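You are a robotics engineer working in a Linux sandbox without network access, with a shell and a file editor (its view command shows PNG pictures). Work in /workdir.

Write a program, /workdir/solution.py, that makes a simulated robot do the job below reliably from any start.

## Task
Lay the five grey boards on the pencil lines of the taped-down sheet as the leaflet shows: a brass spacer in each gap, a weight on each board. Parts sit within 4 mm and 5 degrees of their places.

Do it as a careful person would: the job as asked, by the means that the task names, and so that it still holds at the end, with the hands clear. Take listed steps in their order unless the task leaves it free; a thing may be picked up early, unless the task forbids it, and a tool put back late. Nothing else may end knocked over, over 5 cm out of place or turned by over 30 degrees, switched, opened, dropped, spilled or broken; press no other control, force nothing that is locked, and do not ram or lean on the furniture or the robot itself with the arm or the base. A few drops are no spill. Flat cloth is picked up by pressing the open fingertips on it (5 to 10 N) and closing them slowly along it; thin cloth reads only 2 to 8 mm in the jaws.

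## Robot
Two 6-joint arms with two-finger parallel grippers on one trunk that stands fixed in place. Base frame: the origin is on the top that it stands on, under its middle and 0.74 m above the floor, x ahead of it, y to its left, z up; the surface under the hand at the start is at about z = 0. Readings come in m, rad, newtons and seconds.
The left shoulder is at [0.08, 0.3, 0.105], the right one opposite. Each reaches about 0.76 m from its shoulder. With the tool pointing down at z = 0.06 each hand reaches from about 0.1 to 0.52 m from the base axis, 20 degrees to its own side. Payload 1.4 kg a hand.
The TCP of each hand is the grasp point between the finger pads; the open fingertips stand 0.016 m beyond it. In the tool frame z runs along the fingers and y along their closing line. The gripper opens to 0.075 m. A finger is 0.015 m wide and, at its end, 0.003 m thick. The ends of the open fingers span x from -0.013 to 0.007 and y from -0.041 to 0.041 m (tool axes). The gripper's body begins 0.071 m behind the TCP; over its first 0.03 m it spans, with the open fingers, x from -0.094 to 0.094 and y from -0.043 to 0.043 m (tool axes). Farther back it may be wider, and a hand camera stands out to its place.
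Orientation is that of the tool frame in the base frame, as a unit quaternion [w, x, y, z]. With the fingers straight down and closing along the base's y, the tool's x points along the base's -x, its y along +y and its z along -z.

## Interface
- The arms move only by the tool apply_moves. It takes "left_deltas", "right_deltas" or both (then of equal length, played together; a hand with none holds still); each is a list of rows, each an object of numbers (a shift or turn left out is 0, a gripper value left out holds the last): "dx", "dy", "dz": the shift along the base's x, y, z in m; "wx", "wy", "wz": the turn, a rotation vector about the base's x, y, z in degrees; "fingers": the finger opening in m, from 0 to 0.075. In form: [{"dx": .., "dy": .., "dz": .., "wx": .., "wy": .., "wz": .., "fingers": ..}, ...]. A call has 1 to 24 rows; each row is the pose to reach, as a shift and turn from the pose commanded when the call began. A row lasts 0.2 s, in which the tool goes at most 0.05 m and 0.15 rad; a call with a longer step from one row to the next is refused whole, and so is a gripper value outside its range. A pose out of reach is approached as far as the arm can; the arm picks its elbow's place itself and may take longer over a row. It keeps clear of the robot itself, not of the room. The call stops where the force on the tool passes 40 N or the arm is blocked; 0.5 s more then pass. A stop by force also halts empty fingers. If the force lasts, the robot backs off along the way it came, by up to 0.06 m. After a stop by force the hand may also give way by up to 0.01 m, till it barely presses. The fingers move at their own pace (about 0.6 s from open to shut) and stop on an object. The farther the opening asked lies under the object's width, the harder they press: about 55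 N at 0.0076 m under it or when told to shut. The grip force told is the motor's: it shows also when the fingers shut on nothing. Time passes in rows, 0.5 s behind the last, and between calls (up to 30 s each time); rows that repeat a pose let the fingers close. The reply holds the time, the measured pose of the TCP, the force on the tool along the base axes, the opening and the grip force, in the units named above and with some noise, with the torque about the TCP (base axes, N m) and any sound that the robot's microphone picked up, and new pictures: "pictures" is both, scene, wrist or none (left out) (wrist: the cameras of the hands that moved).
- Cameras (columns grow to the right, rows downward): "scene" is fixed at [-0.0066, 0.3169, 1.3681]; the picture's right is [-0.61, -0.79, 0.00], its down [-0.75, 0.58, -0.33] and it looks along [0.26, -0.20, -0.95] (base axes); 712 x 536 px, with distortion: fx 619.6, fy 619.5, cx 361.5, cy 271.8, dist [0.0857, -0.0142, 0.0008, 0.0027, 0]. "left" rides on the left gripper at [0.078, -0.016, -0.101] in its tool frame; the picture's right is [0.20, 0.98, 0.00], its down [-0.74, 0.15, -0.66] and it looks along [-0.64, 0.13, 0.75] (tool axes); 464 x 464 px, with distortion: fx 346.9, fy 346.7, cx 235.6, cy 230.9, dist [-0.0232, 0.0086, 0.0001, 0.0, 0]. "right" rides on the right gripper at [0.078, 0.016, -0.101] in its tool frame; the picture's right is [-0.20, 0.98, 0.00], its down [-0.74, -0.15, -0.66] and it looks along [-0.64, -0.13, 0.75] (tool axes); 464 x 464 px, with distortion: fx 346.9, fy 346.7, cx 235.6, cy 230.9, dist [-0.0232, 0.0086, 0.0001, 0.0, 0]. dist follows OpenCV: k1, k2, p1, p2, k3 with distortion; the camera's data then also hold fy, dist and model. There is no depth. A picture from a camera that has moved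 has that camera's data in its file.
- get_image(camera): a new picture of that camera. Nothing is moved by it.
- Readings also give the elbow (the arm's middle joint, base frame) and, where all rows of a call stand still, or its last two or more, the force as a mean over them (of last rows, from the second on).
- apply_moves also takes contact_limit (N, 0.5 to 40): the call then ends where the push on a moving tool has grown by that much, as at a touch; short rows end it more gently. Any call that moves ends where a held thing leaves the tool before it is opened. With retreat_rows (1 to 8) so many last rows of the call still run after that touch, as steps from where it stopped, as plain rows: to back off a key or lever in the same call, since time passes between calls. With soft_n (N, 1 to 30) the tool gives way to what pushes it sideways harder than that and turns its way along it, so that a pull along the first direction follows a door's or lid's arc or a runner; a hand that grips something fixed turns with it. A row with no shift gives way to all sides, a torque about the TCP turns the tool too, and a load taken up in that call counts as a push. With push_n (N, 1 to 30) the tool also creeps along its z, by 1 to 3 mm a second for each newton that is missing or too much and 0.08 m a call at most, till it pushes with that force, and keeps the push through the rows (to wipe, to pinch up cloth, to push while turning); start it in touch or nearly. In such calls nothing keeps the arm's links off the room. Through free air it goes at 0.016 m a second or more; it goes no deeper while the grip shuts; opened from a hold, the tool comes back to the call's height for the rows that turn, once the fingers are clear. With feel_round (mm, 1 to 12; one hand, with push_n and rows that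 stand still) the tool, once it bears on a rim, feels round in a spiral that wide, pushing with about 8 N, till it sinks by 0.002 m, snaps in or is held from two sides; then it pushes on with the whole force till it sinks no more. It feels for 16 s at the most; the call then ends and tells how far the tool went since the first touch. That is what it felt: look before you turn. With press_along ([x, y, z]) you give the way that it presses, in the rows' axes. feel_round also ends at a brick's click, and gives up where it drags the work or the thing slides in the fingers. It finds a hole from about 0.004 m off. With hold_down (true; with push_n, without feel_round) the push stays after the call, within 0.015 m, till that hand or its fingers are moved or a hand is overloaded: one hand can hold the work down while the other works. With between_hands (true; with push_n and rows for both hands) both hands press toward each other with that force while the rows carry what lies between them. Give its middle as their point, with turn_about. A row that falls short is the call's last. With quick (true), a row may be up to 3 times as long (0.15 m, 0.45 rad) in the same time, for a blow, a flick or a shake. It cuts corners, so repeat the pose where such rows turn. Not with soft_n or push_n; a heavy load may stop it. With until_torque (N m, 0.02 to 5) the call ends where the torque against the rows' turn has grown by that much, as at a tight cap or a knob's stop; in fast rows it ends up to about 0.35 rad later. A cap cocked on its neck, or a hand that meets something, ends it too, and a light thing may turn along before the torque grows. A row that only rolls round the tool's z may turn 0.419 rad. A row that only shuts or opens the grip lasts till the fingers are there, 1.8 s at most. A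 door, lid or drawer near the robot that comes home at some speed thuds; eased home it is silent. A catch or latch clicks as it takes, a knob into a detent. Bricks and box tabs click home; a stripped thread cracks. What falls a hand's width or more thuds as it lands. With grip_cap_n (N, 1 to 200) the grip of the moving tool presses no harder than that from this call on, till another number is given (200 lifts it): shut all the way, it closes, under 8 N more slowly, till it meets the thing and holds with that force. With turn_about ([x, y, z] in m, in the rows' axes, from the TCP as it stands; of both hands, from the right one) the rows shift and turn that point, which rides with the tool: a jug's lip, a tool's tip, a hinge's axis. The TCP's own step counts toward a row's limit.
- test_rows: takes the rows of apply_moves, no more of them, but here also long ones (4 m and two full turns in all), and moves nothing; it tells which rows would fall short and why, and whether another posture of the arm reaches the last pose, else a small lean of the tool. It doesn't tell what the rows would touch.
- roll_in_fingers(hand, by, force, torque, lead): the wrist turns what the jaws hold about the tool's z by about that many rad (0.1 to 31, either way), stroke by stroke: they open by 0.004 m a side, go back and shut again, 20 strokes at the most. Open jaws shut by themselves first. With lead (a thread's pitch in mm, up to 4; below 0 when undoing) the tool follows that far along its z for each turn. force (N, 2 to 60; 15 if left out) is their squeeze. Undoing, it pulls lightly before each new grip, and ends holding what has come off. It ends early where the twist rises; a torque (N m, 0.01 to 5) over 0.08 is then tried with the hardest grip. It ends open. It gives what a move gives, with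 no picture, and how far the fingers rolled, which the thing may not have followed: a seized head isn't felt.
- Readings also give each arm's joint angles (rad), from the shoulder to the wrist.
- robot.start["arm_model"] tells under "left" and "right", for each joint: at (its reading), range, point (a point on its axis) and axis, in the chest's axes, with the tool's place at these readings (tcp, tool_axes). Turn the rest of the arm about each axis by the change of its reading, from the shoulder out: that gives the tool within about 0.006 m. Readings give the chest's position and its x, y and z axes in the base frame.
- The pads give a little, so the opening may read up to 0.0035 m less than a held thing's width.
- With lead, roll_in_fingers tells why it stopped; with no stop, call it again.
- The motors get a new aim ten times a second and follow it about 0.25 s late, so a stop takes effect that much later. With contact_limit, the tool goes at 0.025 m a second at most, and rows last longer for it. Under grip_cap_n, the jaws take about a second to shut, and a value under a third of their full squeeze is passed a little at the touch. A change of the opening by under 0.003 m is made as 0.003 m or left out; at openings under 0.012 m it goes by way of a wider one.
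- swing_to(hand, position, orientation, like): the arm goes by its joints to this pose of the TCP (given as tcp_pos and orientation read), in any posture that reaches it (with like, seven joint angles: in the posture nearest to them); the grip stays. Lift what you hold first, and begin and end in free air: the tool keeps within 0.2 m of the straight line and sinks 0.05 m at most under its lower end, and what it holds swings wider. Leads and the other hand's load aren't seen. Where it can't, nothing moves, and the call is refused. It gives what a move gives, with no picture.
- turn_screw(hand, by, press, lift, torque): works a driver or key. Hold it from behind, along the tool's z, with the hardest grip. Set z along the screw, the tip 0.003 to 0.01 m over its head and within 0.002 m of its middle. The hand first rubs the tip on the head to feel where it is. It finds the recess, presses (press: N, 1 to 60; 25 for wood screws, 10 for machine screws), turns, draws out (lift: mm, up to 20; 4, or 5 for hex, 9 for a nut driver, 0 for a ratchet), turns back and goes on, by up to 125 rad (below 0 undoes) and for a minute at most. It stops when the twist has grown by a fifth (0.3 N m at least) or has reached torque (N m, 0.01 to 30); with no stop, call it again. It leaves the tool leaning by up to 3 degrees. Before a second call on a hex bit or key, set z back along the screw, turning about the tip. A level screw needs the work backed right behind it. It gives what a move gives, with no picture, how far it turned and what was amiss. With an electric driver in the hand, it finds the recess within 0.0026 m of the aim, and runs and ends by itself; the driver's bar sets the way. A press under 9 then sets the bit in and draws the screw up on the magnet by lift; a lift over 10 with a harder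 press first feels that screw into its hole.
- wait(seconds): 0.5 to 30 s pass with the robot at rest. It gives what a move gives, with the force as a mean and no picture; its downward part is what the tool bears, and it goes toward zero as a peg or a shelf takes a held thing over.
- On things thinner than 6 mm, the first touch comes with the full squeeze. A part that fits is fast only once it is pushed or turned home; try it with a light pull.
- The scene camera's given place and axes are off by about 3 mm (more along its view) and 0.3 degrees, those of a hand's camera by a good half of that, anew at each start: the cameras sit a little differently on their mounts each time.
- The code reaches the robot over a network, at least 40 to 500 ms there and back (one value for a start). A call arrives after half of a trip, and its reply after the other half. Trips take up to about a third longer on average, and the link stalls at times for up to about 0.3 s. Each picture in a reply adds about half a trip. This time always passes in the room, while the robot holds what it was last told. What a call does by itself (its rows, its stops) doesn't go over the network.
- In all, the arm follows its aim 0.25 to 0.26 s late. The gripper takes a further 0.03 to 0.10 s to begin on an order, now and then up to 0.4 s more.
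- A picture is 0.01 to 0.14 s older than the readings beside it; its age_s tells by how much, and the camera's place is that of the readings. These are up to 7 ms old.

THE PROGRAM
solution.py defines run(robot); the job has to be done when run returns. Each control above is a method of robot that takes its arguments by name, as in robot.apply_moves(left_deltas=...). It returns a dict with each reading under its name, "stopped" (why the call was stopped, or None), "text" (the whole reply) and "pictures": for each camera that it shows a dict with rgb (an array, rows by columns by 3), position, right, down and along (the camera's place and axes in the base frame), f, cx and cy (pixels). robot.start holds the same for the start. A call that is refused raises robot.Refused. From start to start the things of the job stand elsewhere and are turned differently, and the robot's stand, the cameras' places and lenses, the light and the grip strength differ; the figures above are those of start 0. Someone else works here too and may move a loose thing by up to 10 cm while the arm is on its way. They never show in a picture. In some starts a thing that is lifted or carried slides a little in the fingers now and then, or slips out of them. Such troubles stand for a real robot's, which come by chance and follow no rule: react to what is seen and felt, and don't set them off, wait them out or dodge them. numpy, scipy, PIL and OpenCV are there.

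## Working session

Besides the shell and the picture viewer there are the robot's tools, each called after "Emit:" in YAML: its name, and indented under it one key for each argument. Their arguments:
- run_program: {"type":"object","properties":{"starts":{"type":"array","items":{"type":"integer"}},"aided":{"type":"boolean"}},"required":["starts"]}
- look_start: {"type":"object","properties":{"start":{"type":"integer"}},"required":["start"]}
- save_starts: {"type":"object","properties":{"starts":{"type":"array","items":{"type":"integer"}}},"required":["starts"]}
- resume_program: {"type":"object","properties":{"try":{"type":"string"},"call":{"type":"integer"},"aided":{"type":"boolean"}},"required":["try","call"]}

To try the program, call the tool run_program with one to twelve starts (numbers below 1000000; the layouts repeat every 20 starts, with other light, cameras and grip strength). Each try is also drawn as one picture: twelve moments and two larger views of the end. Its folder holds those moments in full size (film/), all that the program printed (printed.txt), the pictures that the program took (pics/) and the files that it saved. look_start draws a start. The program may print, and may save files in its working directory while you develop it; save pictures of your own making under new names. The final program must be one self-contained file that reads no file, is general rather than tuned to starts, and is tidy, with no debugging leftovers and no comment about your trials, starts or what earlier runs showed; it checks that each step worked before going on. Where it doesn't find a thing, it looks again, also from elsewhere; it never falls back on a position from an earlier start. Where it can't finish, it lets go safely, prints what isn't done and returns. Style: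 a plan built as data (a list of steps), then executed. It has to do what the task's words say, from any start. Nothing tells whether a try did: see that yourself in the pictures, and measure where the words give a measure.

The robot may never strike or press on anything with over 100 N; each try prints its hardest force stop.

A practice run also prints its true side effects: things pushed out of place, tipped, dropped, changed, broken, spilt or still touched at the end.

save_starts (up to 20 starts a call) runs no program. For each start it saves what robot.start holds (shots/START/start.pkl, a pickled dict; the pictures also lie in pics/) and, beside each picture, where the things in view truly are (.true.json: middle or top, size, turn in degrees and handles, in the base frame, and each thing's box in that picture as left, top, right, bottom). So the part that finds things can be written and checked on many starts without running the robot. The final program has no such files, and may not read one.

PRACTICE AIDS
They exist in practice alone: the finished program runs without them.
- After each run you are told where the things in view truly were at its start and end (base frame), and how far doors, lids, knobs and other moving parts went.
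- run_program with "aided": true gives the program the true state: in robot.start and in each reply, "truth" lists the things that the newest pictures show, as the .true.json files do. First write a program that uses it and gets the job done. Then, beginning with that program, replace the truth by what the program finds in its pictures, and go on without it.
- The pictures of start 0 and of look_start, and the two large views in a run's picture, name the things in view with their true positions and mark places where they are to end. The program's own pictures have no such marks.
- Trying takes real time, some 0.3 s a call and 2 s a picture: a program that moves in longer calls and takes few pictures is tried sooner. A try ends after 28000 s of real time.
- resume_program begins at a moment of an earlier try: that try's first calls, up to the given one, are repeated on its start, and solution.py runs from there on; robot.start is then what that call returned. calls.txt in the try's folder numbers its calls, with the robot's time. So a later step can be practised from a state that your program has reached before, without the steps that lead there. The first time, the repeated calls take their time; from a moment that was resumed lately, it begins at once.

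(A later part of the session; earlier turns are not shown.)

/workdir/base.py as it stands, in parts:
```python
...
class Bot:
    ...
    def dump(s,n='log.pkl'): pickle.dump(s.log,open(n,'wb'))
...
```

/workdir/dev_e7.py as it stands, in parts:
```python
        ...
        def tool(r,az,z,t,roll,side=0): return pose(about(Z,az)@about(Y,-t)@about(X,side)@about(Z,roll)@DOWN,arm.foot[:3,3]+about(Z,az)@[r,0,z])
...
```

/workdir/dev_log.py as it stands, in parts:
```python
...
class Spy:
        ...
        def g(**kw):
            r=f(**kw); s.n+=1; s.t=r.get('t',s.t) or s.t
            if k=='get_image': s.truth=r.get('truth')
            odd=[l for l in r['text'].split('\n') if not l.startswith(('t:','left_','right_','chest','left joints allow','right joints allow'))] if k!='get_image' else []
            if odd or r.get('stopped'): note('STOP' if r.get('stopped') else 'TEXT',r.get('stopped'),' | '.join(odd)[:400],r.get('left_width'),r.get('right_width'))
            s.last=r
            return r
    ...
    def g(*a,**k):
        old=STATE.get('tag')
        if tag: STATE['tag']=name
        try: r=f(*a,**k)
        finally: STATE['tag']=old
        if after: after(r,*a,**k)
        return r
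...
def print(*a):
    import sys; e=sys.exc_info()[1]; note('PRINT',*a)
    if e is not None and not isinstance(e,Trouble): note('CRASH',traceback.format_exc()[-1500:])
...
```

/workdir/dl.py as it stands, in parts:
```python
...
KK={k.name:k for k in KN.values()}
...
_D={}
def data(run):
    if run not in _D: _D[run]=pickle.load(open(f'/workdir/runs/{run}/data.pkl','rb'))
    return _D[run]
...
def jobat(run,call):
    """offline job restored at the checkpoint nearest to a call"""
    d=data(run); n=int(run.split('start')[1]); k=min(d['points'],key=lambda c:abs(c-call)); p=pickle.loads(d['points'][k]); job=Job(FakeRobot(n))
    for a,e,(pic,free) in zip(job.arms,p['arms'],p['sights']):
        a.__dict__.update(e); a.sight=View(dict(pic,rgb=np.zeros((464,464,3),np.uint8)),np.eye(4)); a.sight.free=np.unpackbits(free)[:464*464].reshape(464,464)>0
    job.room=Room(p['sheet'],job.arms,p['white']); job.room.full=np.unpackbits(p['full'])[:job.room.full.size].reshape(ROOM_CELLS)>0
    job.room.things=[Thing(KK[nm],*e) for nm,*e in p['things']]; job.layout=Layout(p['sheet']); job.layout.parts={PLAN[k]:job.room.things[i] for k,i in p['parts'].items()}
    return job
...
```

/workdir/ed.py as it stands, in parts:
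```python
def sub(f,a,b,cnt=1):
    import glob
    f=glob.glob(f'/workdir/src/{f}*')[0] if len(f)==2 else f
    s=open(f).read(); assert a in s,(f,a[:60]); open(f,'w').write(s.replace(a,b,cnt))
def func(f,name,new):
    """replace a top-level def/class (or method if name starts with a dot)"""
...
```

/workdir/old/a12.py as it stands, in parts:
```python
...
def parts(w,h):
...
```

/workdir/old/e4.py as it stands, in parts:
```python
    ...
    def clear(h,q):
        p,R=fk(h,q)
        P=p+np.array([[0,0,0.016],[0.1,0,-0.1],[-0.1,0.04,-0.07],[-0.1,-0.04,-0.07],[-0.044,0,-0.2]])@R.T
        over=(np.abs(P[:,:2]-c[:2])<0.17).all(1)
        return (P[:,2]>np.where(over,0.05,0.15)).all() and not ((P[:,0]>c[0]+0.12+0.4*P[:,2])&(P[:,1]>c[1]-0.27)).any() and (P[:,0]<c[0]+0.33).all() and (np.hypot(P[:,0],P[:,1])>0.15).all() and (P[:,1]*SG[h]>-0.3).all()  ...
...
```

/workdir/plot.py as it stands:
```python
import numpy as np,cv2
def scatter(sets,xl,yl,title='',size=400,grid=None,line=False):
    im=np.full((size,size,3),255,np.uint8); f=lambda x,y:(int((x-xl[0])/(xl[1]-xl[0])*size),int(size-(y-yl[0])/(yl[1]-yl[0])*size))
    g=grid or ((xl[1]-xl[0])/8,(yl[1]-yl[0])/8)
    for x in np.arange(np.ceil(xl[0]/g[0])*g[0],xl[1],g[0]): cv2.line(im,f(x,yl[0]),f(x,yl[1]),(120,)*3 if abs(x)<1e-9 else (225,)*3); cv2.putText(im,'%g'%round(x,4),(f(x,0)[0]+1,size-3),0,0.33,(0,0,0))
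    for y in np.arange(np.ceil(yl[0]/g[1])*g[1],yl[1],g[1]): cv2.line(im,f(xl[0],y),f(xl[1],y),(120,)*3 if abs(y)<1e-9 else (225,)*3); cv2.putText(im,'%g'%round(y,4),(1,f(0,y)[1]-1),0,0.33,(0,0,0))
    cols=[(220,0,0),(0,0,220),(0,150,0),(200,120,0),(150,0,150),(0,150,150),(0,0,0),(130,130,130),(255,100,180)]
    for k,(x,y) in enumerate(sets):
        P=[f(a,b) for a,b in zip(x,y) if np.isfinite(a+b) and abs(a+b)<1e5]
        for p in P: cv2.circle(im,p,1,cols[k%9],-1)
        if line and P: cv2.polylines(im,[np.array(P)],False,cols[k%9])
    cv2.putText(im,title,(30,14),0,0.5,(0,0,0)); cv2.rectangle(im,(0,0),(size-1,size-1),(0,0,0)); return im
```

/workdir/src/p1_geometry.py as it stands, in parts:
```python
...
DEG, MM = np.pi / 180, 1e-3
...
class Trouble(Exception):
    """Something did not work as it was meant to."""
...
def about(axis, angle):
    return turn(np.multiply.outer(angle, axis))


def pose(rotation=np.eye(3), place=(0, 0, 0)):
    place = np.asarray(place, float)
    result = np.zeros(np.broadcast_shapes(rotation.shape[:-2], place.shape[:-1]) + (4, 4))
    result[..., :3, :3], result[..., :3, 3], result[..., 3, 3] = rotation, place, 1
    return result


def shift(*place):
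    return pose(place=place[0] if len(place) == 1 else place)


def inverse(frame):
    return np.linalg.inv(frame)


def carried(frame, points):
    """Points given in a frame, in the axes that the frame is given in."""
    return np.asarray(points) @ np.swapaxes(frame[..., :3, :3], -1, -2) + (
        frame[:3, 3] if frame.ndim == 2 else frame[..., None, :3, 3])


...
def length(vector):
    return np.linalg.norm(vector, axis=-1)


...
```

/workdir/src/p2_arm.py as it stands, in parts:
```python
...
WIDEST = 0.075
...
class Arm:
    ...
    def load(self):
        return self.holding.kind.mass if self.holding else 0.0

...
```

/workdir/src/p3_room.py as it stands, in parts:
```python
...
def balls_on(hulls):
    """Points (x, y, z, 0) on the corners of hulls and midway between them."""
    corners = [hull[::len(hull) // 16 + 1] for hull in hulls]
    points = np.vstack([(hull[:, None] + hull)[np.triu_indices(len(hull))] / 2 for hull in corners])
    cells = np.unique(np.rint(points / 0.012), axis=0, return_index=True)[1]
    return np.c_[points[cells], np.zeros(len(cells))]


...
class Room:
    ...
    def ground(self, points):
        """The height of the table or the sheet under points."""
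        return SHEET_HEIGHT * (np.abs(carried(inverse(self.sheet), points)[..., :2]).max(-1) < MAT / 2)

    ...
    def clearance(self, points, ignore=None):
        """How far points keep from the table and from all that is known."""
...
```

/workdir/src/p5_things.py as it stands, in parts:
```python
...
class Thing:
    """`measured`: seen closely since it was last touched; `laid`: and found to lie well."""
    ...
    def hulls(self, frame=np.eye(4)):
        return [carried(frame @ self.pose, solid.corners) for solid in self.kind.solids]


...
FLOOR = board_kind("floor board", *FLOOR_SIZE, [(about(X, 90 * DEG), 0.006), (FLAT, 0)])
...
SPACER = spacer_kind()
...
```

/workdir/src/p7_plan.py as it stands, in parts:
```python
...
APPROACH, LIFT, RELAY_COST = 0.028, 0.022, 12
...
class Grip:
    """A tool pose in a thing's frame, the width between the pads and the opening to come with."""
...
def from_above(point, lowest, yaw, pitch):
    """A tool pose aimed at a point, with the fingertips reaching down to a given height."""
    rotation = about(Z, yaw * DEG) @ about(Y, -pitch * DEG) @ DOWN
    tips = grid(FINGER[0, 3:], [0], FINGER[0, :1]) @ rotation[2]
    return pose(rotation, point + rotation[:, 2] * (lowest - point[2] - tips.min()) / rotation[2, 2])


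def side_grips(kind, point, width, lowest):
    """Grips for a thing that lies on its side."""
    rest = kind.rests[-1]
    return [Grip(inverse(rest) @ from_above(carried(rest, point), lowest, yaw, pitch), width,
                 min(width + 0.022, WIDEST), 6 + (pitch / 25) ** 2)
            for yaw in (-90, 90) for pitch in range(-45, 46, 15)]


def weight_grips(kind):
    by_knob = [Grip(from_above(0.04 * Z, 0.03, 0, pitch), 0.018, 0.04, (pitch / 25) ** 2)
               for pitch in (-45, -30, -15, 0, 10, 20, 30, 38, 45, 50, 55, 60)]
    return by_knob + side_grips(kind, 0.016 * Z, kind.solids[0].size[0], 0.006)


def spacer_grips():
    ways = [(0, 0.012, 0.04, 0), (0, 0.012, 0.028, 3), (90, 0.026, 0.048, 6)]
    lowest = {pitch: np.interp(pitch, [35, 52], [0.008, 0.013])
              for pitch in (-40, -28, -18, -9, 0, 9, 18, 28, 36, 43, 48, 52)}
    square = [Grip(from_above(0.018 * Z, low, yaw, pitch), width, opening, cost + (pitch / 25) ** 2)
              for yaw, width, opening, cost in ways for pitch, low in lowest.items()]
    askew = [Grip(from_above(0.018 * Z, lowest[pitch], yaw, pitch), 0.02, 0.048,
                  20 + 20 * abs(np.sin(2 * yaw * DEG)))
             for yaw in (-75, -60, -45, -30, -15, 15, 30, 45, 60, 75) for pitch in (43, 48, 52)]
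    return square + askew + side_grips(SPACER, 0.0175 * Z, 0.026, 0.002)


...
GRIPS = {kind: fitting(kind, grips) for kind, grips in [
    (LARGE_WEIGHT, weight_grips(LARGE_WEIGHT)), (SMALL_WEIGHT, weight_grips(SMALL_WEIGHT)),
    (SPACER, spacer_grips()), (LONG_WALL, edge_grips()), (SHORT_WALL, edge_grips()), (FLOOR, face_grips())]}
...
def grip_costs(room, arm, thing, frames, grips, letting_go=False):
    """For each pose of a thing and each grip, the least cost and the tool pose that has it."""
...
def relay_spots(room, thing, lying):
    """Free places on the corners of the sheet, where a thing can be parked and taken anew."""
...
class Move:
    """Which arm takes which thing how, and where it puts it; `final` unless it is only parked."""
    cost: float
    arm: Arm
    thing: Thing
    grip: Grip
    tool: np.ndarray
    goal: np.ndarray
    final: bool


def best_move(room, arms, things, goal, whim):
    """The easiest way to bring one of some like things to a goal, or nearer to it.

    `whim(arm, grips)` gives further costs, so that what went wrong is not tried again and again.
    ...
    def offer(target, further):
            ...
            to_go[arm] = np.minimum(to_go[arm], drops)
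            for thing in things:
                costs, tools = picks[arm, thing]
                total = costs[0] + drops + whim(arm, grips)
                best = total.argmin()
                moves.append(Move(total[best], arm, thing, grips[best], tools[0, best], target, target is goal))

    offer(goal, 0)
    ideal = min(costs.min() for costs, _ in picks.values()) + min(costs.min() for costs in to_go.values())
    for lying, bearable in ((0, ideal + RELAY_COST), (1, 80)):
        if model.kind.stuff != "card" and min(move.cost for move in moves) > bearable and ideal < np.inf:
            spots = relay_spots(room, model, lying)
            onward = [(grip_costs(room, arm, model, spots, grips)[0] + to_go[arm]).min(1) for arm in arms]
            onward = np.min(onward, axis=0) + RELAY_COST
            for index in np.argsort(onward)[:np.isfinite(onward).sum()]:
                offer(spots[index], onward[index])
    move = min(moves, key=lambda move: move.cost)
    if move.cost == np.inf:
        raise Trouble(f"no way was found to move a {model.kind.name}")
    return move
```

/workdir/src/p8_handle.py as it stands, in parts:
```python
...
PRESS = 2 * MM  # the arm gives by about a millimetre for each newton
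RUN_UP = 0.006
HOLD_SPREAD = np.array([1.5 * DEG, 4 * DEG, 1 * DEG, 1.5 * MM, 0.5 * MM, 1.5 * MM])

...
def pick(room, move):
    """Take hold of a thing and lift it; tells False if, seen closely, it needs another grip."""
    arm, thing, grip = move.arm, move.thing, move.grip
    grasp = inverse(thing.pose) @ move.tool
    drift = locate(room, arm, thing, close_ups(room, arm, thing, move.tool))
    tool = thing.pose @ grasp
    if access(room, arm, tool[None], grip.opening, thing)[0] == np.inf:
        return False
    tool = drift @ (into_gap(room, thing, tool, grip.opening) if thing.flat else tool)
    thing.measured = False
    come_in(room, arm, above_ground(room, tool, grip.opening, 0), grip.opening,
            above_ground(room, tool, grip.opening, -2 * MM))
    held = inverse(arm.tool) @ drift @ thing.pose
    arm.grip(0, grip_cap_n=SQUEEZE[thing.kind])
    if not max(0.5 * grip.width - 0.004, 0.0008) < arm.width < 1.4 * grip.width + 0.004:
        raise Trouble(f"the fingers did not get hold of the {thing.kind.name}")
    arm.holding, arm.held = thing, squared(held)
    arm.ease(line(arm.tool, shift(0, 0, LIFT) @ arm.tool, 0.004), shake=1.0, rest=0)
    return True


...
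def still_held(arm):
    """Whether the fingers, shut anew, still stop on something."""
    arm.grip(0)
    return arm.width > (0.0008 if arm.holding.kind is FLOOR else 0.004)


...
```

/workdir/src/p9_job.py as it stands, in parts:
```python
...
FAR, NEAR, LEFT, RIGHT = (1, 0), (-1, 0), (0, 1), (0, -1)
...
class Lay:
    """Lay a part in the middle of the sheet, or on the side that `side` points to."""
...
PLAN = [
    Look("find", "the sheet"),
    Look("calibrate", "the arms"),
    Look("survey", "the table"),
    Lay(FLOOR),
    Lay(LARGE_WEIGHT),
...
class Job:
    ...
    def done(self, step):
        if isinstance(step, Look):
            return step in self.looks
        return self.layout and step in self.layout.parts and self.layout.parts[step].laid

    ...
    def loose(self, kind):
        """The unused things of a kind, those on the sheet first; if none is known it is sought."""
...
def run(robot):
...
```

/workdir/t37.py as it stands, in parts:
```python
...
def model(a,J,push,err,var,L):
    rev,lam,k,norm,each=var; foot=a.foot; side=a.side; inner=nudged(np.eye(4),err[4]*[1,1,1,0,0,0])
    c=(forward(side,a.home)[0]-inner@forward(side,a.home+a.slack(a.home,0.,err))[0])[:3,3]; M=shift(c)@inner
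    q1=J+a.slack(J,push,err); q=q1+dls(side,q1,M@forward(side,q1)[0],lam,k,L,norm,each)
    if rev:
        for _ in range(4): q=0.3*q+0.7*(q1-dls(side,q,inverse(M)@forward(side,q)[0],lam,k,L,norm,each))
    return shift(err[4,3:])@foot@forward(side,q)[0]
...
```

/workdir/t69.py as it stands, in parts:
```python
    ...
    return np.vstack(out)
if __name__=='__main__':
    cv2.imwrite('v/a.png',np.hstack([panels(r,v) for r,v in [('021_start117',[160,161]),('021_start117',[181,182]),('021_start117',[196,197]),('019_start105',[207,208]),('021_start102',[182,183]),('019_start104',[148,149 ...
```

```bash
cd /workdir && cat src/p6_look.py
```

```text
# ---------------------------------------------------------------- looking

GAZE_ANGLE = 21 * DEG
GAZE = about(Y, -GAZE_ANGLE) @ Z  # from the camera past the fingertips, in tool axes
SIGHTINGS = 10


def gazes(arm, targets, distances, bearings, slants, twists=(0,)):
    """Reachable postures that show points from these distances, bearings, slants and twists.

    The bearing is reckoned from the way out of the arm's foot, the slant from straight down.
    """
    index, distance, bearing, slant, twist = grid(range(len(targets)), distances, bearings, slants, twists).T
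    target = np.asarray(targets)[index.astype(int)]
    out = target - arm.foot[:3, 3]
    hand = (about(Z, np.arctan2(out[:, 1], out[:, 0]) + bearing * DEG)
            @ about(Y, GAZE_ANGLE - slant * DEG) @ DOWN @ about(GAZE, twist * DEG))
    place = target - distance[:, None] * (hand @ GAZE) - hand @ arm.mount()[:3, 3]
    joints, room = arm.solve(pose(hand, place))
    return joints[room > 0.08]


def calibrate(room, arm):
    """Learn an arm's errors from the pencil lines, seen from postures far apart."""
    joints = gazes(arm, [room.sheet[:3, 3]], (0.25, 0.3, 0.36, 0.42), range(-60, 61, 20),
                   range(25, 61, 8), range(-90, 91, 30))
    risks = room.risk(arm, joints, WIDEST, margin=0.08)
    joints = joints[risks < risks.min() + 2]
    novelty, whites = 3 - 0.1 * length(joints - joints.mean(0)), []
    chance = np.random.default_rng(0)
    for _ in range(2 * SIGHTINGS):
        goal = joints[novelty.argmax()]
        novelty = np.minimum(novelty, length((joints - goal) * [1.5, 1, 1, 1, 1, 0.6]))
        try:
            travel(room, arm, goal)
        except NoWay:
            continue
        view = hand_view(arm)
        draws = chance.multivariate_normal(arm.errors.ravel(), arm.doubt,
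                                           6 if len(arm.sightings) > 3 else 40)
        guesses = [view.camera @ inverse(arm.camera_at(arm.joints, 0, errors.reshape(-1, 6)))
                   @ room.sheet for errors in draws]
        seen = fit_lines(view, [room.sheet] + guesses)
        if seen is not None:
            arm.calibrate(room.sheet @ inverse(seen) @ view.camera)
            whites.append(paper_white(view, seen))
        if len(arm.sightings) >= SIGHTINGS and whites:
            arm.white, arm.sight = np.median(whites, axis=0), view.but(camera=np.eye(4))
            return
    raise Trouble(f"the {arm.name} hand could not make out the pencil lines")


def park(room, arm):
    if length(arm.joints - rest_posture(arm)) > 0.1:
        travel(room, arm, rest_posture(arm), WIDEST)


def survey(room, arm, spots, needs, distances, chance):
    """Views that show spots from several sides, as often as each needs; `needs` is used up."""
    targets = chance.choice(len(spots), 90, p=needs / needs.sum())
    targets = spots[targets] + chance.normal(0, 0.015, (90, 3)) * [1, 1, 0]
    joints = gazes(arm, targets, distances, (-45, -20, 5, 30) + chance.uniform(0, 15, 4), (18, 32, 46, 58))
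    cameras = arm.tool_at(joints) @ arm.mount()
    rays = spots + 0.02 * Z - cameras[:, None, :3, 3]
    sight = arm.sight.shows(rays @ cameras[:, :3, :3])
    rays, away = unit(rays), length(rays)
    worth = sight * np.minimum(distances[-1] / away, 1) ** 2 * np.clip(-1.5 * rays[..., 2], 0, 1)
    views = []
    for _ in range(9 * bool(len(joints))):
        gains = np.minimum(worth, needs).sum(1)
        best = np.argsort(-gains)[:60]
        gains = gains[best] / (1 + room.risk(arm, joints[best], WIDEST, margin=0.04) / 3)
        if gains.max() < 2:
            break
        chosen = best[gains.argmax()]
        try:
            travel(room, arm, joints[chosen], WIDEST)
        except NoWay:
            worth[length(joints - joints[chosen]) < 0.3] = 0
            continue
        views.append(hand_view(arm))
        carve(room, views[-1])
        needs -= np.minimum(worth[chosen], needs)
        worth *= np.minimum(length(rays - rays[chosen]) / 0.35, 1) ** (worth[chosen] > 0)
    return views


def look_round(room, arms, spots, needs, distances, chance):
    """Survey spots, each with the nearer arm, and take stock of what is there."""
    away = np.array([length(spots - arm.foot[:3, 3]) + 0.08 * arm.side for arm in arms])
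    views = []
    for index, arm in enumerate(arms):
        own = needs * (away.argmin(0) == index)
        for _ in range(3):
            if own.sum() > 0.15 * min(needs.sum(), 50):
                park(room, arms[1 - index])
                views += survey(room, arm, spots, own, distances, chance)
    take_stock(room, views, spots[needs > 0])


def search(room, arms, kinds, thoroughness, chance):
    """Look for things where the scene camera shows their like (0), hides the table (1), or all over (2)."""
    for arm in arms:
        park(room, arm)
    scene = scene_view(arms, room.white)
    carve(room, scene)
    scene = scene.past(room.things)
    spots = carried(room.sheet, grid(np.arange(TABLE_NEAR + 0.02, TABLE_FAR - 0.01, 0.03),
                                     np.arange(TABLE_LEFT - 0.04, -0.75, -0.03), [-SHEET_HEIGHT]))
    away = np.min([length(spots - arm.foot[:3, 3]) for arm in arms], axis=0)
    spots = spots[(away > 0.08) & (away < 0.72) & (spots[:, 0] > -0.08) & (spots[:, 1] > -0.62)]
    patches = spots[:, None] + grid(*[np.linspace(-0.018, 0.018, 7)] * 2, [0.02])
    likely = scene.shows(patches, np.any([scene.stuff[kind.stuff] for kind in kinds], 0)).mean(1) > 0.08
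    hidden = scene.shows(patches, scene.stuff["table"]).mean(1) < 0.7
    needs = np.where(likely, 1.8, 0.8 * np.maximum(thoroughness + hidden - 1, 0))
    if needs.any():
        look_round(room, arms, spots, needs, (0.26, 0.33), chance)


def sight(room, arm):
    """A view from the hand, and the pose that takes true places to those the arm reckons with.

    Over the sheet, the pencil lines and the laid boards tell where the camera truly is.
    """
    view = hand_view(arm)
    paper = view.shadow([carried(room.sheet, rectangle(PAPER, PAPER))], 3)
    paper &= ~view.shadow([thing.hulls()[0] for thing in room.things if thing.flat], -3)
    view.stuff["brass"] |= view.glare & ~paper
    if not room.ground(arm.tool[:3, 3]) and not view.shows(room.sheet[:3, 3]):
        return view.but(doubt=0.7 * MM), np.eye(4)
    bare = view.past(room.things)
    boards = [(thing, *unblocked(room, [view], thing)) for thing in room.things if thing.laid and thing.flat]

    def measure(sheet, radius):
        pixels = max(view.pixels_for(radius, arm.tool[:3, 3]), 2.0)
        parts = [line_misses(bare, sheet, round(pixels))]
        for board, own in boards:
            frame = sheet @ inverse(room.sheet) @ board.pose
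            parts.append(outline_misses(own, board.kind, frame, round(pixels), sheet[:3, 3])[:3])
        slopes, misses, found = (np.concatenate(column) for column in zip(*parts))
        return slopes, misses, trusted(misses, found, pixels)

    radii = np.array([3.5, 3, 2, 1.5, 0, 0, 0]) * MM
    drift = refine(room.sheet, measure, [0.3 * DEG] * 3 + [1.5 * MM] * 3, radii)[0] @ inverse(room.sheet)
    return view.but(camera=inverse(drift) @ view.camera, doubt=0.25 * MM), drift


def two_sides(arm, thing, joints, costs, apart):
    """Of postures with their costs, two that show a thing from different sides; the better last."""
    cameras = arm.tool_at(joints) @ arm.mount()
    rays = unit(thing.middle - cameras[:, :3, 3])
    shown = arm.sight.shows(carried(inverse(cameras), balls_on(thing.hulls())[:, :3])).mean(1)
    facing = np.abs(rays @ thing.pose[:3, 2]) if thing.kind.stuff == "card" else 1
    costs = costs + 15 * (1 - shown) + 40 * np.maximum(0.45 - facing, 0)
    best = costs[0].argmin()
    other = (costs[-1] + 40 * np.maximum(apart - length(rays - rays[best]), 0)).argmin()
    return costs[0, best], joints[[other, best]]


def close_ups(room, arm, thing, tool):
    """Two postures that show a thing; the second is so near a tool pose that it errs alike."""
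    back, tilt, swing = grid((0.03, 0.055, 0.08, 0.11), np.arange(-24, 37, 12) * DEG,
                             np.arange(-24, 25, 12) * DEG).T
    out = unit((thing.middle - arm.foot[:3, 3]) * [1, 1, 0])
    rotations = turn(np.outer(tilt, np.cross(out, Z)) + np.outer(swing, out))
    joints, slack = arm.solve(turned(tool @ shift(np.outer(-back, Z)), tool[:3, 3], rotations))
    costs = room.risk(arm, joints, WIDEST) + TOUCH * (slack < 0.04) + 6 * np.hypot(tilt, swing)
    return two_sides(arm, thing, joints, costs + np.outer([50, 10], back), 0.3)[1]


def overlooks(room, arm, thing):
    """A cost and two postures that show a thing steeply, along with what lies round it."""
    joints = gazes(arm, [thing.middle], (0.19, 0.23), range(-60, 61, 20), range(8, 60, 10), (-30, 0, 30))
    if not len(joints):
        return np.inf, joints
    rays = unit(thing.middle - (arm.tool_at(joints) @ arm.mount())[:, :3, 3])
    sight_lines = thing.middle - rays[:, None] * [[0.03], [0.045], [0.06]]
    hidden = room.clearance(sight_lines, thing).min(1) < 0.005
    costs = (room.risk(arm, joints, WIDEST) + 5 * hidden + 20 * (1 + rays[:, 2])
             + length(joints - arm.joints))
    return two_sides(arm, thing, joints, costs[None], 0.5)


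def locate(room, arm, thing, postures, reach=0.015, height=0.004):
    """Measure a thing closely from some postures; gives the drift of the last look.

    A thing that is not there is struck from the room.
    """
    views, thing.laid = [], False
    for joints in postures:
        travel(room, arm, joints, WIDEST)
        view, drift = sight(room, arm)
        views.append(view)
    views[-1].doubt = 0.1 * MM
    frame, borne = fit(thing, unblocked(room, views, thing), rest_spread(thing.kind, height), reach)
    if borne < 0.5:
        room.things.remove(thing)
        raise Trouble(f"the {thing.kind.name} is not where it was thought to be")
    thing.pose, thing.measured = frame, True
    return drift
```

```bash
cd /workdir && sed -n 80,140p dl.py; cat ed.py; cat t76.py; ls runs | tail -14
```

```text
    return d,sc,V,T
_D={}
def data(run):
    if run not in _D: _D[run]=pickle.load(open(f'/workdir/runs/{run}/data.pkl','rb'))
    return _D[run]
def rview(run,i):
    d=data(run); e=d['views'][i]; v=mkview(e); v.index=i; v.run=run
    if 'drift' in e: v.camera=inverse(e['drift'])@v.camera
    v.W=toworld(d['sheet'],int(run.split('start')[1])); return v
def truething(v,kind,near):
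    c=[t for t in v.e['truth'] if KN.get(t['name']) is kind]
    if not c: return None
    t=min(c,key=lambda t:length(carried(v.W,t['centre'])-near)); at=carried(v.W,t['centre'])
    if length(at-near)>0.03: return None
    R=v.W[:3,:3]@about(Z,(t['yaw']+90)*DEG)
    if kind is FLOOR and t['tilt']>60: R=R@about(X,90*DEG)
    th=Thing(kind,pose(R)); th.pose[:3,3]+=at-bbmid(th); th.t=t; return th
def jobat(run,call):
    """offline job restored at the checkpoint nearest to a call"""
    d=data(run); n=int(run.split('start')[1]); k=min(d['points'],key=lambda c:abs(c-call)); p=pickle.loads(d['points'][k]); job=Job(FakeRobot(n))
    for a,e,(pic,free) in zip(job.arms,p['arms'],p['sights']):
        a.__dict__.update(e); a.sight=View(dict(pic,rgb=np.zeros((464,464,3),np.uint8)),np.eye(4)); a.sight.free=np.unpackbits(free)[:464*464].reshape(464,464)>0
    job.room=Room(p['sheet'],job.arms,p['white']); job.room.full=np.unpackbits(p['full'])[:job.room.full.size].reshape(ROOM_CELLS)>0
    job.room.things=[Thing(KK[nm],*e) for nm,*e in p['things']]; job.layout=Layout(p['sheet']); job.layout.parts={PLAN[k]:job.room.things[i] for k,i in p['parts'].items()}
    return job
def listing(room): return '; '.join('%s %s t%.0f'%(t.kind.name[0]+t.kind.name.split()[-1][:2],(t.middle*1e3).round(),np.arccos(min(1,abs(t.pose[2,2])))/DEG) for t in room.things)
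def sub(f,a,b,cnt=1):
    import glob
    f=glob.glob(f'/workdir/src/{f}*')[0] if len(f)==2 else f
    s=open(f).read(); assert a in s,(f,a[:60]); open(f,'w').write(s.replace(a,b,cnt))
def func(f,name,new):
    """replace a top-level def/class (or method if name starts with a dot)"""
    import glob,re
    f=glob.glob(f'/workdir/src/{f}*')[0]; s=open(f).read(); ind='    ' if name[0]=='.' else ''
    m=re.search(r'^(%s@.*\n)*%s(def|class) %s\b'%(ind,ind,name.lstrip('.')),s,re.M); assert m,(f,name)
    e=re.search(r'\n\n+(?=%s)'%(r' {0,4}\S' if ind else r'\S'),s[m.end():]); end=m.end()+e.start() if e else len(s.rstrip('\n'))
    if not new.strip(): s=s[:m.start()]+s[end:].lstrip('\n')
    else: s=s[:m.start()]+new.strip('\n')+s[end:]
    open(f,'w').write(s)
from dl import *
wh=lambda a,g:np.zeros(len(g))
job=jobat('021_start117',372); m=best_move(job.room,job.arms,job.loose(SPACER),job.layout.goal(Lay(SPACER,NEAR)),wh); print(m.cost,m.arm.name,m.final,m.grip.width)
print(np.degrees(close_ups(job.room,m.arm,m.thing,m.tool)))
for run,c in(('021_start109',798),('019_start106',900),('019_start113',900)):
  job=jobat(run,c)
  for st,th in job.layout.parts.items():
    s=str(st)[4:].ljust(24); t=time.time()
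    for arm in job.arms:
        c,j=overlooks(job.room,arm,th)
        if len(j): r=unit(th.middle-(arm.tool_at(j)@arm.mount())[:,:3,3]); s+=' %s c%.0f slant %s apart %.2f |'%(arm.name[0],c,(np.arccos(-r[:,2])/DEG).round(),length(r[0]-r[1]))
    print(s,'%.1fs'%(time.time()-t))
022_start0
023_start140
024_start141
024_start143
024_start146
024_start148
024_start149
024_start150
024_start152
024_start154
024_start155
024_start156
024_start157
024_start159
```

```bash
cd /workdir && cat dev_log.py; cat t74.py; cat t80.py
```

```text
import pickle, time, traceback
LOG=[]; EV=[]; STATE={}
def note(*a):
    EV.append(' '.join(str(x) for x in a)); open('events.txt','a').write('%5d %6.0f '%(STATE['robot'].n,STATE['robot'].t)+EV[-1]+'\n')
class Spy:
    def __init__(s,r): s.r=r; s.start=r.start; s.n=0; s.t=0; s.truth=None
    def __getattr__(s,k):
        if k.startswith('__'): raise AttributeError(k)
        f=getattr(s.r,k)
        if k=='Refused': return f
        def g(**kw):
            r=f(**kw); s.n+=1; s.t=r.get('t',s.t) or s.t
            if k=='get_image': s.truth=r.get('truth')
            odd=[l for l in r['text'].split('\n') if not l.startswith(('t:','left_','right_','chest','left joints allow','right joints allow'))] if k!='get_image' else []
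            if odd or r.get('stopped'): note('STOP' if r.get('stopped') else 'TEXT',r.get('stopped'),' | '.join(odd)[:400],r.get('left_width'),r.get('right_width'))
            s.last=r
            return r
        return g
    def __reduce__(s): return (int,())
def keep(v,arm=None):
    job=STATE.get('job'); v.index=len(LOG)
    LOG.append(dict(tag=STATE.get('tag'),picture=dict(v.picture,rgb=cv2.imencode('.png',v.picture['rgb'])[1]),camera=v.camera,hand=v.hand_hulls,name=arm.name if arm else 'scene',white=None if arm is None else arm.white,
      joints=None if arm is None else arm.joints,aim=None if arm is None else arm.aim,tool=None if arm is None else arm.tool,width=None if arm is None else arm.width,truth=STATE['robot'].truth,call=STATE['robot'].n,
      things=[(t.kind.name,t.pose.copy(),t.laid,arm is not None and t is arm.holding) for t in job.room.things] if job and job.room else []))
_vi=View.__init__
def _init(s,picture,camera,white=None,hand=(),doubt=2*MM): _vi(s,picture,camera,white,hand,doubt); s.hand_hulls=hand
View.__init__=_init
_hv=hand_view
def hand_view(arm):
    v=_hv(arm); keep(v,arm); return v
_sv=scene_view
def scene_view(arms,white=None):
    v=_sv(arms,white); keep(v); LOG[-1]['white']=white; return v
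def f1(v,k=1e3): return '['+' '.join('%.1f'%(x*k) for x in v)+']'
def wrap(name,after=None,tag=True):
    f=globals()[name]
    def g(*a,**k):
        old=STATE.get('tag')
        if tag: STATE['tag']=name
        try: r=f(*a,**k)
        finally: STATE['tag']=old
        if after: after(r,*a,**k)
        return r
    globals()[name]=g
def _fit(r,thing,views,spread,reach=0.012,pivot=None):
    if STATE.get('tag')=='locate' or STATE.get('tag')=='put' and (reach==0.005 or r[1]>0.55):
        d=difference(r[0],thing.pose); note('  fit',STATE['tag'],thing.kind.name,[v.index for v in views],'%.2f'%r[1],f1(d[3:]),f1(d[:3],1/DEG))
    STATE.setdefault('fits',[]).append((STATE.get('tag'),thing.kind.name,[v.index for v in views],thing.pose,r[0],r[1])) if STATE.get('tag') in('locate','put') else 0
wrap('fit',_fit,False)
def _sight(r,room,arm):
    LOG[-1]['drift']=r[1]
wrap('sight',_sight,False)
wrap('calibrate',lambda r,room,arm:note('calibrated',arm.name,len(LOG)))
wrap('look_round',lambda r,room,*a:note('stock',len(LOG),' '.join(sorted(t.kind.name[0]+t.kind.name.split()[-1][:2] for t in room.things))))
wrap('best_move',lambda m,*a:note('MOVE',m.thing.kind.name,f1(m.thing.middle),m.arm.name,'cost %.0f'%m.cost,'tilt %.0f'%(np.arccos(min(1,-m.tool[2,2]))/DEG),'w',m.grip.width,'final' if m.final else 'relay'))
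wrap('locate'); wrap('put',lambda r,room,arm,*a:note('  put')); wrap('pick',lambda r,room,m:note('  picked, width',m.arm.width)); wrap('push',lambda r,room,arm,thing,grip,out,end:note('  pushed',arm.name,out,'tilt %.0f'%(np.arccos(min(1,-(end@grip.tool)[2,2]))/DEG),'miss [] []'))
_ease=Arm.ease
def ease(s,tools,shake=1.8,rest=8,**o):
    _ease(s,tools,shake,rest,**o); STATE.setdefault('ease',[]).append((s.name,STATE.get('tag'),s.load,shake,rest,tools[-1],s.tool,s.postures(tools[-1]),s.joints,s.aim,s.trim.copy(),STATE['robot'].n))
Arm.ease=ease
_adv=Job.advance
def checkpoint(job):
    STATE.setdefault('points',{})[STATE['robot'].n]=pickle.dumps(dict(sheet=job.room.sheet,white=job.room.white,full=np.packbits(job.room.full),things=[(t.kind.name,t.pose,t.laid,t.measured) for t in job.room.things],looks=[PLAN.index(r) for r in job.looks],
        parts={PLAN.index(k):job.room.things.index(t) for k,t in job.layout.parts.items()},
        arms=[{k:v for k,v in a.__dict__.items() if k not in('robot','sight','holding')} for a in job.arms],sights=[(dict(a.sight.picture,rgb=None),np.packbits(a.sight.free)) for a in job.arms]))
def advance(s,step):
    checkpoint(s); note('ADVANCE',str(step)[4:]); _adv(s,step)
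_me=Job.measure
def measure(s,thing):
    _me(s,thing); L=s.layout
    for step in [k for k,t in L.parts.items() if t is thing]:
        g=L.goal(step); d=difference(inverse(g)@nearest_like(L.parts[step],g),np.eye(4)); note('  => fault %.2f'%L.miss(step),f1(d[3:]),f1(d[:3],1/DEG))
Job.advance=advance; Job.measure=measure
_rev=Job.review
def review(s):
    checkpoint(s); note('REVIEW'); _rev(s); note('flagged',*[PLAN.index(k) for k,t in s.layout.parts.items() if not t.laid])
Job.review=review
_print=print
def print(*a):
    import sys; e=sys.exc_info()[1]; note('PRINT',*a)
    if e is not None and not isinstance(e,Trouble): note('CRASH',traceback.format_exc()[-1500:])
_ji=Job.__init__
def _jinit(s,robot): _ji(s,robot); STATE['job']=s
Job.__init__=_jinit
def restore(job,blob):
    d=pickle.loads(blob); KK={k.name:k for k in GRIPS}
    for a,e,(p,free) in zip(job.arms,d['arms'],d['sights']):
        a.__dict__.update(e); a.sight=View(dict(p,rgb=np.zeros((464,464,3),np.uint8)),np.eye(4)); a.sight.free=np.unpackbits(free)[:464*464].reshape(464,464)>0
    job.room=Room(d['sheet'],job.arms,d['white']); job.room.full=np.unpackbits(d['full'])[:job.room.full.size].reshape(ROOM_CELLS)>0
    job.room.things=[Thing(KK[n],*e) for n,*e in d['things']]; job.looks={PLAN[w] for w in d['looks']}; job.layout=Layout(d['sheet']); job.layout.parts={PLAN[k]:job.room.things[i] for k,i in d['parts'].items()}
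_tr=travel
def travel(room,arm,goal,fingers=None):
    try: _tr(room,arm,goal,fingers)
    except NoWay:
        note('NOWAY',arm.name,f1(arm.joints,1/DEG),f1(goal,1/DEG)); STATE.setdefault('noway',[]).append(dict(name=arm.name,joints=arm.joints,goal=goal,full=np.packbits(room.full),things=[(t.kind.name,t.pose,t.laid) for t in room.things],held=arm.held if arm.holding else None)); raise
RESUME=None; UPTO=None
_run=run
def run(robot):
    spy=STATE['robot']=Spy(robot)
    if UPTO: del PLAN[UPTO:]
    if RESUME:
        import base64,zlib; call,blob=min(RESUME.items(),key=lambda e:abs(e[0]-robot.start['t']))[1]; _ex=Job.execute; Job.execute=lambda s,plan:(restore(s,zlib.decompress(base64.b64decode(blob))),_ex(s,plan)); spy.n=call
        if not spy.start.get('pictures') or 'left' not in spy.start['pictures'] or 'right' not in spy.start['pictures']:
            fake=dict(right=[1,0,0],down=[0,1,0],along=[0,0,1],position=[0,0,0]); spy.start=dict(spy.start,pictures=dict(left=fake,right=fake))
    try: _run(spy)
    except Exception: note('CRASH',traceback.format_exc()[-1500:]); _print('crash')
    finally:
        job=STATE['job']; note('END',len(LOG),'views')
        data=dict(views=LOG,noway=STATE.get('noway'),fits=STATE.get('fits'),ease=STATE.get('ease'),points=STATE.get('points'),sheet=job.room.sheet if job.room else None,things=[(t.kind.name,t.pose,t.laid) for t in job.room.things] if job.room else [])
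        for a in job.arms: data[a.name]=dict(errors=a.errors,sightings=a.sightings,mount=a.nominal_mount,white=a.white)
        pickle.dump(data,open('data.pkl','wb'))
from dl import *
import os,dl
runs=[r for r in sorted(os.listdir('runs')) if r[:3] in sys.argv[1:] and os.path.exists(f'runs/{r}/data.pkl')]
steps=[s for s in PLAN if isinstance(s,Lay)]
print(' '*12,' '.join('%7s'%(s.kind.name[0]+s.kind.name.split()[-1][:2]+SIDES[s.side][0]) for s in steps)); A=[]
for run in runs:
    d=data(run); n=int(run.split('start')[1]); L=Layout(shift(*SHEETS[n%20],SHEET_HEIGHT)); W=toworld(d['sheet'],n); row=[]
    if sum(l for _,_,l in d['things'])<13: continue
    for s in steps:
        P=L.place(s); want=bbmid(Thing(s.kind,P)); t=None
        for e in d['views'][::-1]:
            c=[t for t in e['truth'] or [] if KN.get(t['name']) is s.kind and length(np.array(t['centre'])-want)<.012]
            if c: t=c[0]; break
        if t is None: row.append('      -'); continue
        m=min((carried(inverse(W),bbmid(Thing(s.kind,p))) for nm,p,l in d['things'] if nm==s.kind.name),key=lambda m:length(m-want))
        e=(np.array(t['centre'])-want)*1e3; row.append('%3.1f/%3.1f'%(length(e[:2]),length((m-want)[:2])*1e3)); A.append((steps.index(s),*(e@P[:3,:3])[:2]))
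    print(run,' '.join(row)); dl._D.clear()
A=np.array(A)
for nm,f in(('mean along',lambda a:a[:,1].mean()),('sd along',lambda a:a[:,1].std()),('mean out',lambda a:a[:,2].mean()),('sd out',lambda a:a[:,2].std())): print('%12s'%nm,' '.join('%7.1f'%f(A[A[:,0]==i]) for i in range(14)))
from dl import *
import os,dl,re
runs=[r for r in sorted(os.listdir('runs')) if r[:3] in sys.argv[1:] and os.path.exists(f'runs/{r}/data.pkl')]
A=[]
for run in runs:
    d=data(run); L=open(f'runs/{run}/events.txt').read().split('\n'); F={f[2][0]:f for f in d['fits'] or [] if f[0]=='locate'}
    for i,l in enumerate(L):
        if ' pushed ' in l and 'fit locate' in L[i-1] and 'fit locate' in L[i+1]:
            a,b=(F[int(re.search(r'\[(\d+)',x)[1])] for x in (L[i-1],L[i+1])); out=np.array([float(v) for v in re.search(r'\[(.*?)\]',l)[1].split()]); ahead=-b[3][:3,:3]@out
            A.append((run[9:],a[1][:5],l.split()[3][0],int(re.search(r'tilt (\d+)',l)[1]),(b[3]-a[4])[:3,3]@ahead*1e3,(b[4]-b[3])[:3,3]@ahead*1e3,ahead[:2].round().astype(int)))
    dl._D.clear()
for t in sorted(set(a[3] for a in A)):
    B=np.array([a[4:6] for a in A if a[3]==t]); print('tilt',t,len(B),'way',B[:,0].mean().round(1),'over',B[:,1].mean().round(2),B[:,1].std().round(2))
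for k in sorted(set((a[1],tuple(a[6])) for a in A)):
    B=np.array([a[4:6] for a in A if (a[1],tuple(a[6]))==k]); print(k[0],np.array(k[1]),len(B),'way',B[:,0].mean().round(1),'over',B[:,1].mean().round(2),B[:,1].std().round(2))
B=np.array([a[4:6] for a in A]); cv2.imwrite('v/a.png',scatter([B.T,([0,4],[0,-4])],(-2,12),(-4,4),'way/overshoot',500)[...,::-1]); print(np.percentile(B[:,1],[2,10,25,50,75,90,98]).round(1))
```

```bash
cd /workdir && cp -r src old/src_0103e && cat > t82.py <<'EOF'
# offline: random drop poses -> is there a way?
from dl import *
import dl
seed=int(sys.argv[1]); N=int(sys.argv[2]); kinds=[KK[k.replace('_',' ')] for k in sys.argv[3:]]
rng=np.random.default_rng(seed); wh=lambda a,g:np.zeros(len(g))
runs=['024_start%d'%n for n in (141,143,146,148,149,150,152,154,155,156,157,159)]
import os
if not os.path.exists('jobs.pkl'):
    J={}
    for r in runs:
        d=data(r); J[r]=dict(points=d['points']); dl._D.clear()
    pickle.dump(J,open('jobs.pkl','wb'))
dl._D.update(pickle.load(open('jobs.pkl','rb')))
def case(kind,rng):
    while True:
        r=rng.choice(runs); calls=list(data(r)['points']); job=jobat(r,rng.choice(calls))
        step=next((s for s in PLAN if isinstance(s,Lay) and not job.done(s)),None)
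        if step is None or step.kind is not kind or step in job.layout.parts: continue
        things=[t for t in job.room.things if t.kind is kind and t not in job.layout.parts.values()]
        if not things: continue
        th=things[rng.integers(len(things))]; goal=job.layout.goal(step); room=job.room
        for _ in range(50):
            s=rng.uniform()**2; p=th.middle*(1-s)+goal[:3,3]*s+rng.normal(0,.025,3); p[2]=0; p[2]=room.ground(p)
            rest=kind.rests[-1] if kind.stuff=='card' or rng.uniform()<.7 else kind.rests[0]
            P=shift(p)@pose(about(Z,rng.uniform(0,7)))@rest
            for _ in range(4):
                pts=balls_on(Thing(kind,P).hulls())[:,:3]
                if room.clearance(pts,th).min()>-.0003: break
                P=shift(0,0,.0012)@P
            else: continue
            th.pose=P; return r,job,step,th,goal
if __name__=='__main__':
  for kind in kinds:
    bad=[];costs=[];t=time.time()
    for i in range(N):
        r,job,step,th,goal=case(kind,np.random.default_rng([seed,i]))
        try: m=best_move(job.room,job.arms,[th],goal,wh); costs.append(m.cost)
        except Trouble:
            pk=min(grip_costs(job.room,a,th,[th.pose],GRIPS[kind])[0].min() for a in job.arms)
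            o=min((t for t in job.room.things if t is not th),key=lambda t:length(t.middle-th.middle))
            print(' ',i,r[9:],step,'at',(th.middle*1e3).round(),'local',(carried(inverse(job.room.sheet),th.middle)*1e3).round()[:2],'up %.1f'%th.pose[2,2],'pick',round(pk) if pk<np.inf else pk,'| near',o.kind.name,round(length(o.middle-th.middle)*1e3),flush=True); bad.append(i)
    print(kind.name,'noway',len(bad),'of',N,'costs',np.percentile(costs,[10,50,75,90,97]).round(),'%.0fs'%(time.time()-t),flush=True)
EOF
timeout 100 python t82.py 0 1 spacer; (OMP_NUM_THREADS=1 timeout 550 python t82.py 0 60 spacer > o1.txt &) ; OMP_NUM_THREADS=1 timeout 450 python t82.py 0 50 small_weight large_weight long_wall short_wall; cat o1.txt
```

```text
spacer noway 0 of 1 costs [68. 68. 68. 68. 68.] 29s
  2 146 lay spacer (right) at [ -58. -246.   10.] local [-282. -409.] up -0.3 pick inf | near small weight 361
  17 149 lay spacer (right) at [511. -99.  22.] local [ 134. -163.] up -0.3 pick inf | near small weight 133
```

```bash
cd /workdir && sleep 100; cat o1.txt; cat > t83.py <<'EOF'
import sys; sys.argv=['',0,1]
from t82 import *
import cProfile,pstats
t=time.time(); r,job,step,th,goal=case(SPACER,np.random.default_rng([0,0])); print(time.time()-t)
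cProfile.run('m=best_move(job.room,job.arms,[th],goal,wh)','p.out'); pstats.Stats('p.out').sort_stats('cumtime').print_stats(14)
EOF
OMP_NUM_THREADS=1 python t83.py | cut -c1-130 | tail -24; uptime
```

```text
  2 146 lay spacer (right) at [ -58. -246.   10.] local [-282. -409.] up -0.3 pick inf | near small weight 361
  17 149 lay spacer (right) at [511. -99.  22.] local [ 134. -163.] up -0.3 pick inf | near small weight 133
Sun Jan  3 15:10:32 2027    p.out

         3609230 function calls in 22.017 seconds

   Ordered by: cumulative time
   List reduced from 224 to 14 due to restriction <14>

   ncalls  tottime  percall  cumtime  percall filename:lineno(function)
        1    0.000    0.000   22.017   22.017 {built-in method builtins.exec}
        1    0.000    0.000   22.017   22.017 <string>:1(<module>)
        1    0.000    0.000   22.017   22.017 /workdir/src/p7_plan.py:166(best_move)
       54    0.010    0.000   21.973    0.407 /workdir/src/p7_plan.py:108(grip_costs)
       54    0.036    0.001   21.947    0.406 /workdir/src/p7_plan.py:90(access)
       25    0.002    0.000   16.707    0.668 /workdir/src/p7_plan.py:176(offer)
       50    0.001    0.000   16.704    0.334 /workdir/src/p7_plan.py:140(drop_costs)
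      306    0.173    0.001   16.222    0.053 /workdir/src/p3_room.py:144(risk)
      306    0.834    0.003   11.453    0.037 /workdir/src/p3_room.py:124(clearance)
    10710    2.169    0.000    7.906    0.001 /workdir/src/p3_room.py:24(distance)
      950    0.067    0.000    7.221    0.008 /workdir/src/p2_arm.py:132(true_joints)
    81449    5.992    0.000    5.992    0.000 {method 'reduce' of 'numpy.ufunc' objects}
      216    0.001    0.000    5.630    0.026 /workdir/src/p7_plan.py:97(<genexpr>)
      162    0.078    0.000    5.628    0.035 /workdir/src/p2_arm.py:156(solve)


 15:10:32 up 17:05,  0 users,  load average: 1.04, 1.44, 1.42
```

```bash
cd /workdir && cat > e1.py <<'EOF'
from ed import *
sub('p7','''    ideal = min(costs.min() for costs, _ in picks.values()) + min(costs.min() for costs in to_go.values())
    for lying, bearable in ((0, ideal + RELAY_COST), (1, 80)):
        if model.kind.stuff != "card" and min(move.cost for move in moves) > bearable and ideal < np.inf:
            spots = relay_spots(room, model, lying)
            onward = [(grip_costs(room, arm, model, spots, grips)[0] + to_go[arm]).min(1) for arm in arms]
            onward = np.min(onward, axis=0) + RELAY_COST
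            for index in np.argsort(onward)[:np.isfinite(onward).sum()]:
                offer(spots[index], onward[index])
    move = min(moves, key=lambda move: move.cost)
    if move.cost == np.inf:
        raise Trouble(f"no way was found to move a {model.kind.name}")
    return move
''','''    easiest_pick = min(costs.min() for costs, _ in picks.values())
    ideal = easiest_pick + min(costs.min() for costs in to_go.values())
    for lying, bearable in ((0, ideal + RELAY_COST), (1, 80)):
        if model.kind.stuff != "card" and ideal < np.inf and min(moves).cost > bearable:
            spots = relay_spots(room, model, lying)
            onward = RELAY_COST + np.min([grip_costs(room, arm, model, spots, grips)[0] + to_go[arm]
                                          for arm in arms], axis=(0, 2))
            for index in np.argsort(onward):
                if easiest_pick + onward[index] + 1 < min(moves).cost:
                    offer(spots[index], onward[index])
    if min(moves).cost == np.inf:
        raise Trouble(f"no way was found to move a {model.kind.name}")
    return min(moves)
''')
sub('p7','''    final: bool

''','''    final: bool

    def __lt__(self, other):
        return self.cost < other.cost

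''')
func('p7','side_grips','''
def side_grips(kind, point, width, lowest, yaw=90, cost=6):
    """Grips for a thing that lies on its side; at a yaw of 0 they close along its height."""
    rest = kind.rests[-1]
    return [Grip(inverse(rest) @ from_above(carried(rest, point), lowest, way, pitch), width,
                 min(width + 0.022, WIDEST), cost + (pitch / 25) ** 2)
            for way in (yaw, yaw + 180) for pitch in range(-45, 46, 15)]
''')
sub('p7','''    return square + askew + side_grips(SPACER, 0.0175 * Z, 0.026, 0.002)''',
'''    by_handle = side_grips(SPACER, 0.0175 * Z, 0.026, 0.002)
    by_plate = [grip for end in (-X, X)
                for grip in side_grips(SPACER, 0.028 * end + 0.003 * Z, 0.004, 0.007, 0, 25)]
    return square + askew + by_handle + by_plate''')
sub('p7','''    return by_knob + side_grips(kind, 0.016 * Z, kind.solids[0].size[0], 0.006)''',
'''    diameter = kind.solids[0].size[0]
    return (by_knob + side_grips(kind, 0.016 * Z, diameter, 0.006)
            + side_grips(kind, 0.022 * Z, 0.0435, diameter / 2 - 0.008, 0, 25))''')
EOF
python e1.py; cat > t84.py <<'EOF'
from dl import *
for k,G in GRIPS.items(): print(k.name,len(G),Counter(g.width for g in G))
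job=jobat('024_start150',421); wh=lambda a,g:np.zeros(len(g)); t=time.time()
m=best_move(job.room,job.arms,job.loose(SPACER)[:1],job.layout.goal(Lay(SPACER,FAR)),wh); print(m.cost,m.arm.name,m.final,m.grip.width,m.tool[:3,2],time.time()-t)
EOF
python t84.py; cat o1.txt
```

```text
large weight 40 Counter({0.0515: 14, 0.0435: 14, 0.018: 12})
small weight 40 Counter({0.0294: 14, 0.0435: 14, 0.018: 12})
spacer 94 Counter({0.02: 30, 0.012: 24, 0.004: 22, 0.026: 18})
long wall 40 Counter({0.05: 40})
short wall 40 Counter({0.05: 40})
floor board 275 Counter({0.0023: 275})
85.47335996271191 right False 0.004 [ 0.17  0.1  -0.98] 26.617940664291382
  2 146 lay spacer (right) at [ -58. -246.   10.] local [-282. -409.] up -0.3 pick inf | near small weight 361
  17 149 lay spacer (right) at [511. -99.  22.] local [ 134. -163.] up -0.3 pick inf | near small weight 133
```

```bash
cd /workdir && cat > e1.py <<'EOF'
from ed import *
sub('p8','''max(0.5 * grip.width - 0.004, 0.0008) <''','''max(0.5 * grip.width - 0.004, SHUT) <''')
sub('p8','''arm.width > (0.0008 if arm.holding.kind is FLOOR else 0.004)''','''arm.width > SHUT''')
sub('p8','''RUN_UP = 0.006
''','''SHUT = 0.8 * MM  # fingers that read less than this hold nothing
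RUN_UP = 0.006
''')
sub('t82.py','''        try: m=best_move(job.room,job.arms,[th],goal,wh); costs.append(m.cost)
''','''        try:
            pk=min(grip_costs(job.room,a,th,[th.pose],GRIPS[kind])[0].min() for a in job.arms)
            if pk==np.inf: raise Trouble
            if kind.stuff=='card' or os.environ.get('FULL'): pk=best_move(job.room,job.arms,[th],goal,wh).cost
            costs.append(pk)
''')
EOF
python e1.py; grep -h "left the tool\|did not get hold" runs/024*/events.txt | cut -c1-200 | head; pkill -f t82.py; (OMP_NUM_THREADS=1 timeout 550 python t82.py 0 300 spacer small_weight > o1.txt &) ; OMP_NUM_THREADS=1 timeout 450 python t82.py 0 100 large_weight long_wall short_wall; cat o1.txt
```

```text
  173    413 STOP stopped in row 3 (right hand): the held thing left the tool; the commanded pose is now the measured one stopped in row 3 (right hand): the held thing left the tool; the commanded pos
  173    413 PRINT lay large weight (middle): the right arm stopped short (stopped in row 3 (right hand): the held thing left the tool; the commanded pose is now the measured one)
  207    495 STOP stopped in row 4 (left hand): the held thing left the tool; the commanded pose is now the measured one heard: thud | stopped in row 4 (left hand): the held thing left the tool; the c
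  207    495 PRINT lay long wall (right): the left arm stopped short (stopped in row 4 (left hand): the held thing left the tool; the commanded pose is now the measured one)
  116    283 STOP stopped in row 8 (right hand): the held thing left the tool; the commanded pose is now the measured one stopped in row 8 (right hand): the held thing left the tool; the commanded pos
  116    283 PRINT lay floor board (middle): the right arm stopped short (stopped in row 8 (right hand): the held thing left the tool; the commanded pose is now the measured one)
  371    776 PRINT lay spacer (right): the fingers did not get hold of the spacer
  390    816 PRINT lay spacer (right): the fingers did not get hold of the spacer
  243    635 STOP stopped in row 6 (left hand): the held thing left the tool; the commanded pose is now the measured one stopped in row 6 (left hand): the held thing left the tool; the commanded pose 
  243    635 PRINT lay short wall (far): the left arm stopped short (stopped in row 6 (left hand): the held thing left the tool; the commanded pose is now the measured one)
large weight noway 0 of 100 costs [ 1.  8. 13. 16. 25.] 435s
spacer noway 0 of 300 costs [ 1. 16. 26. 29. 54.] 282s
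```

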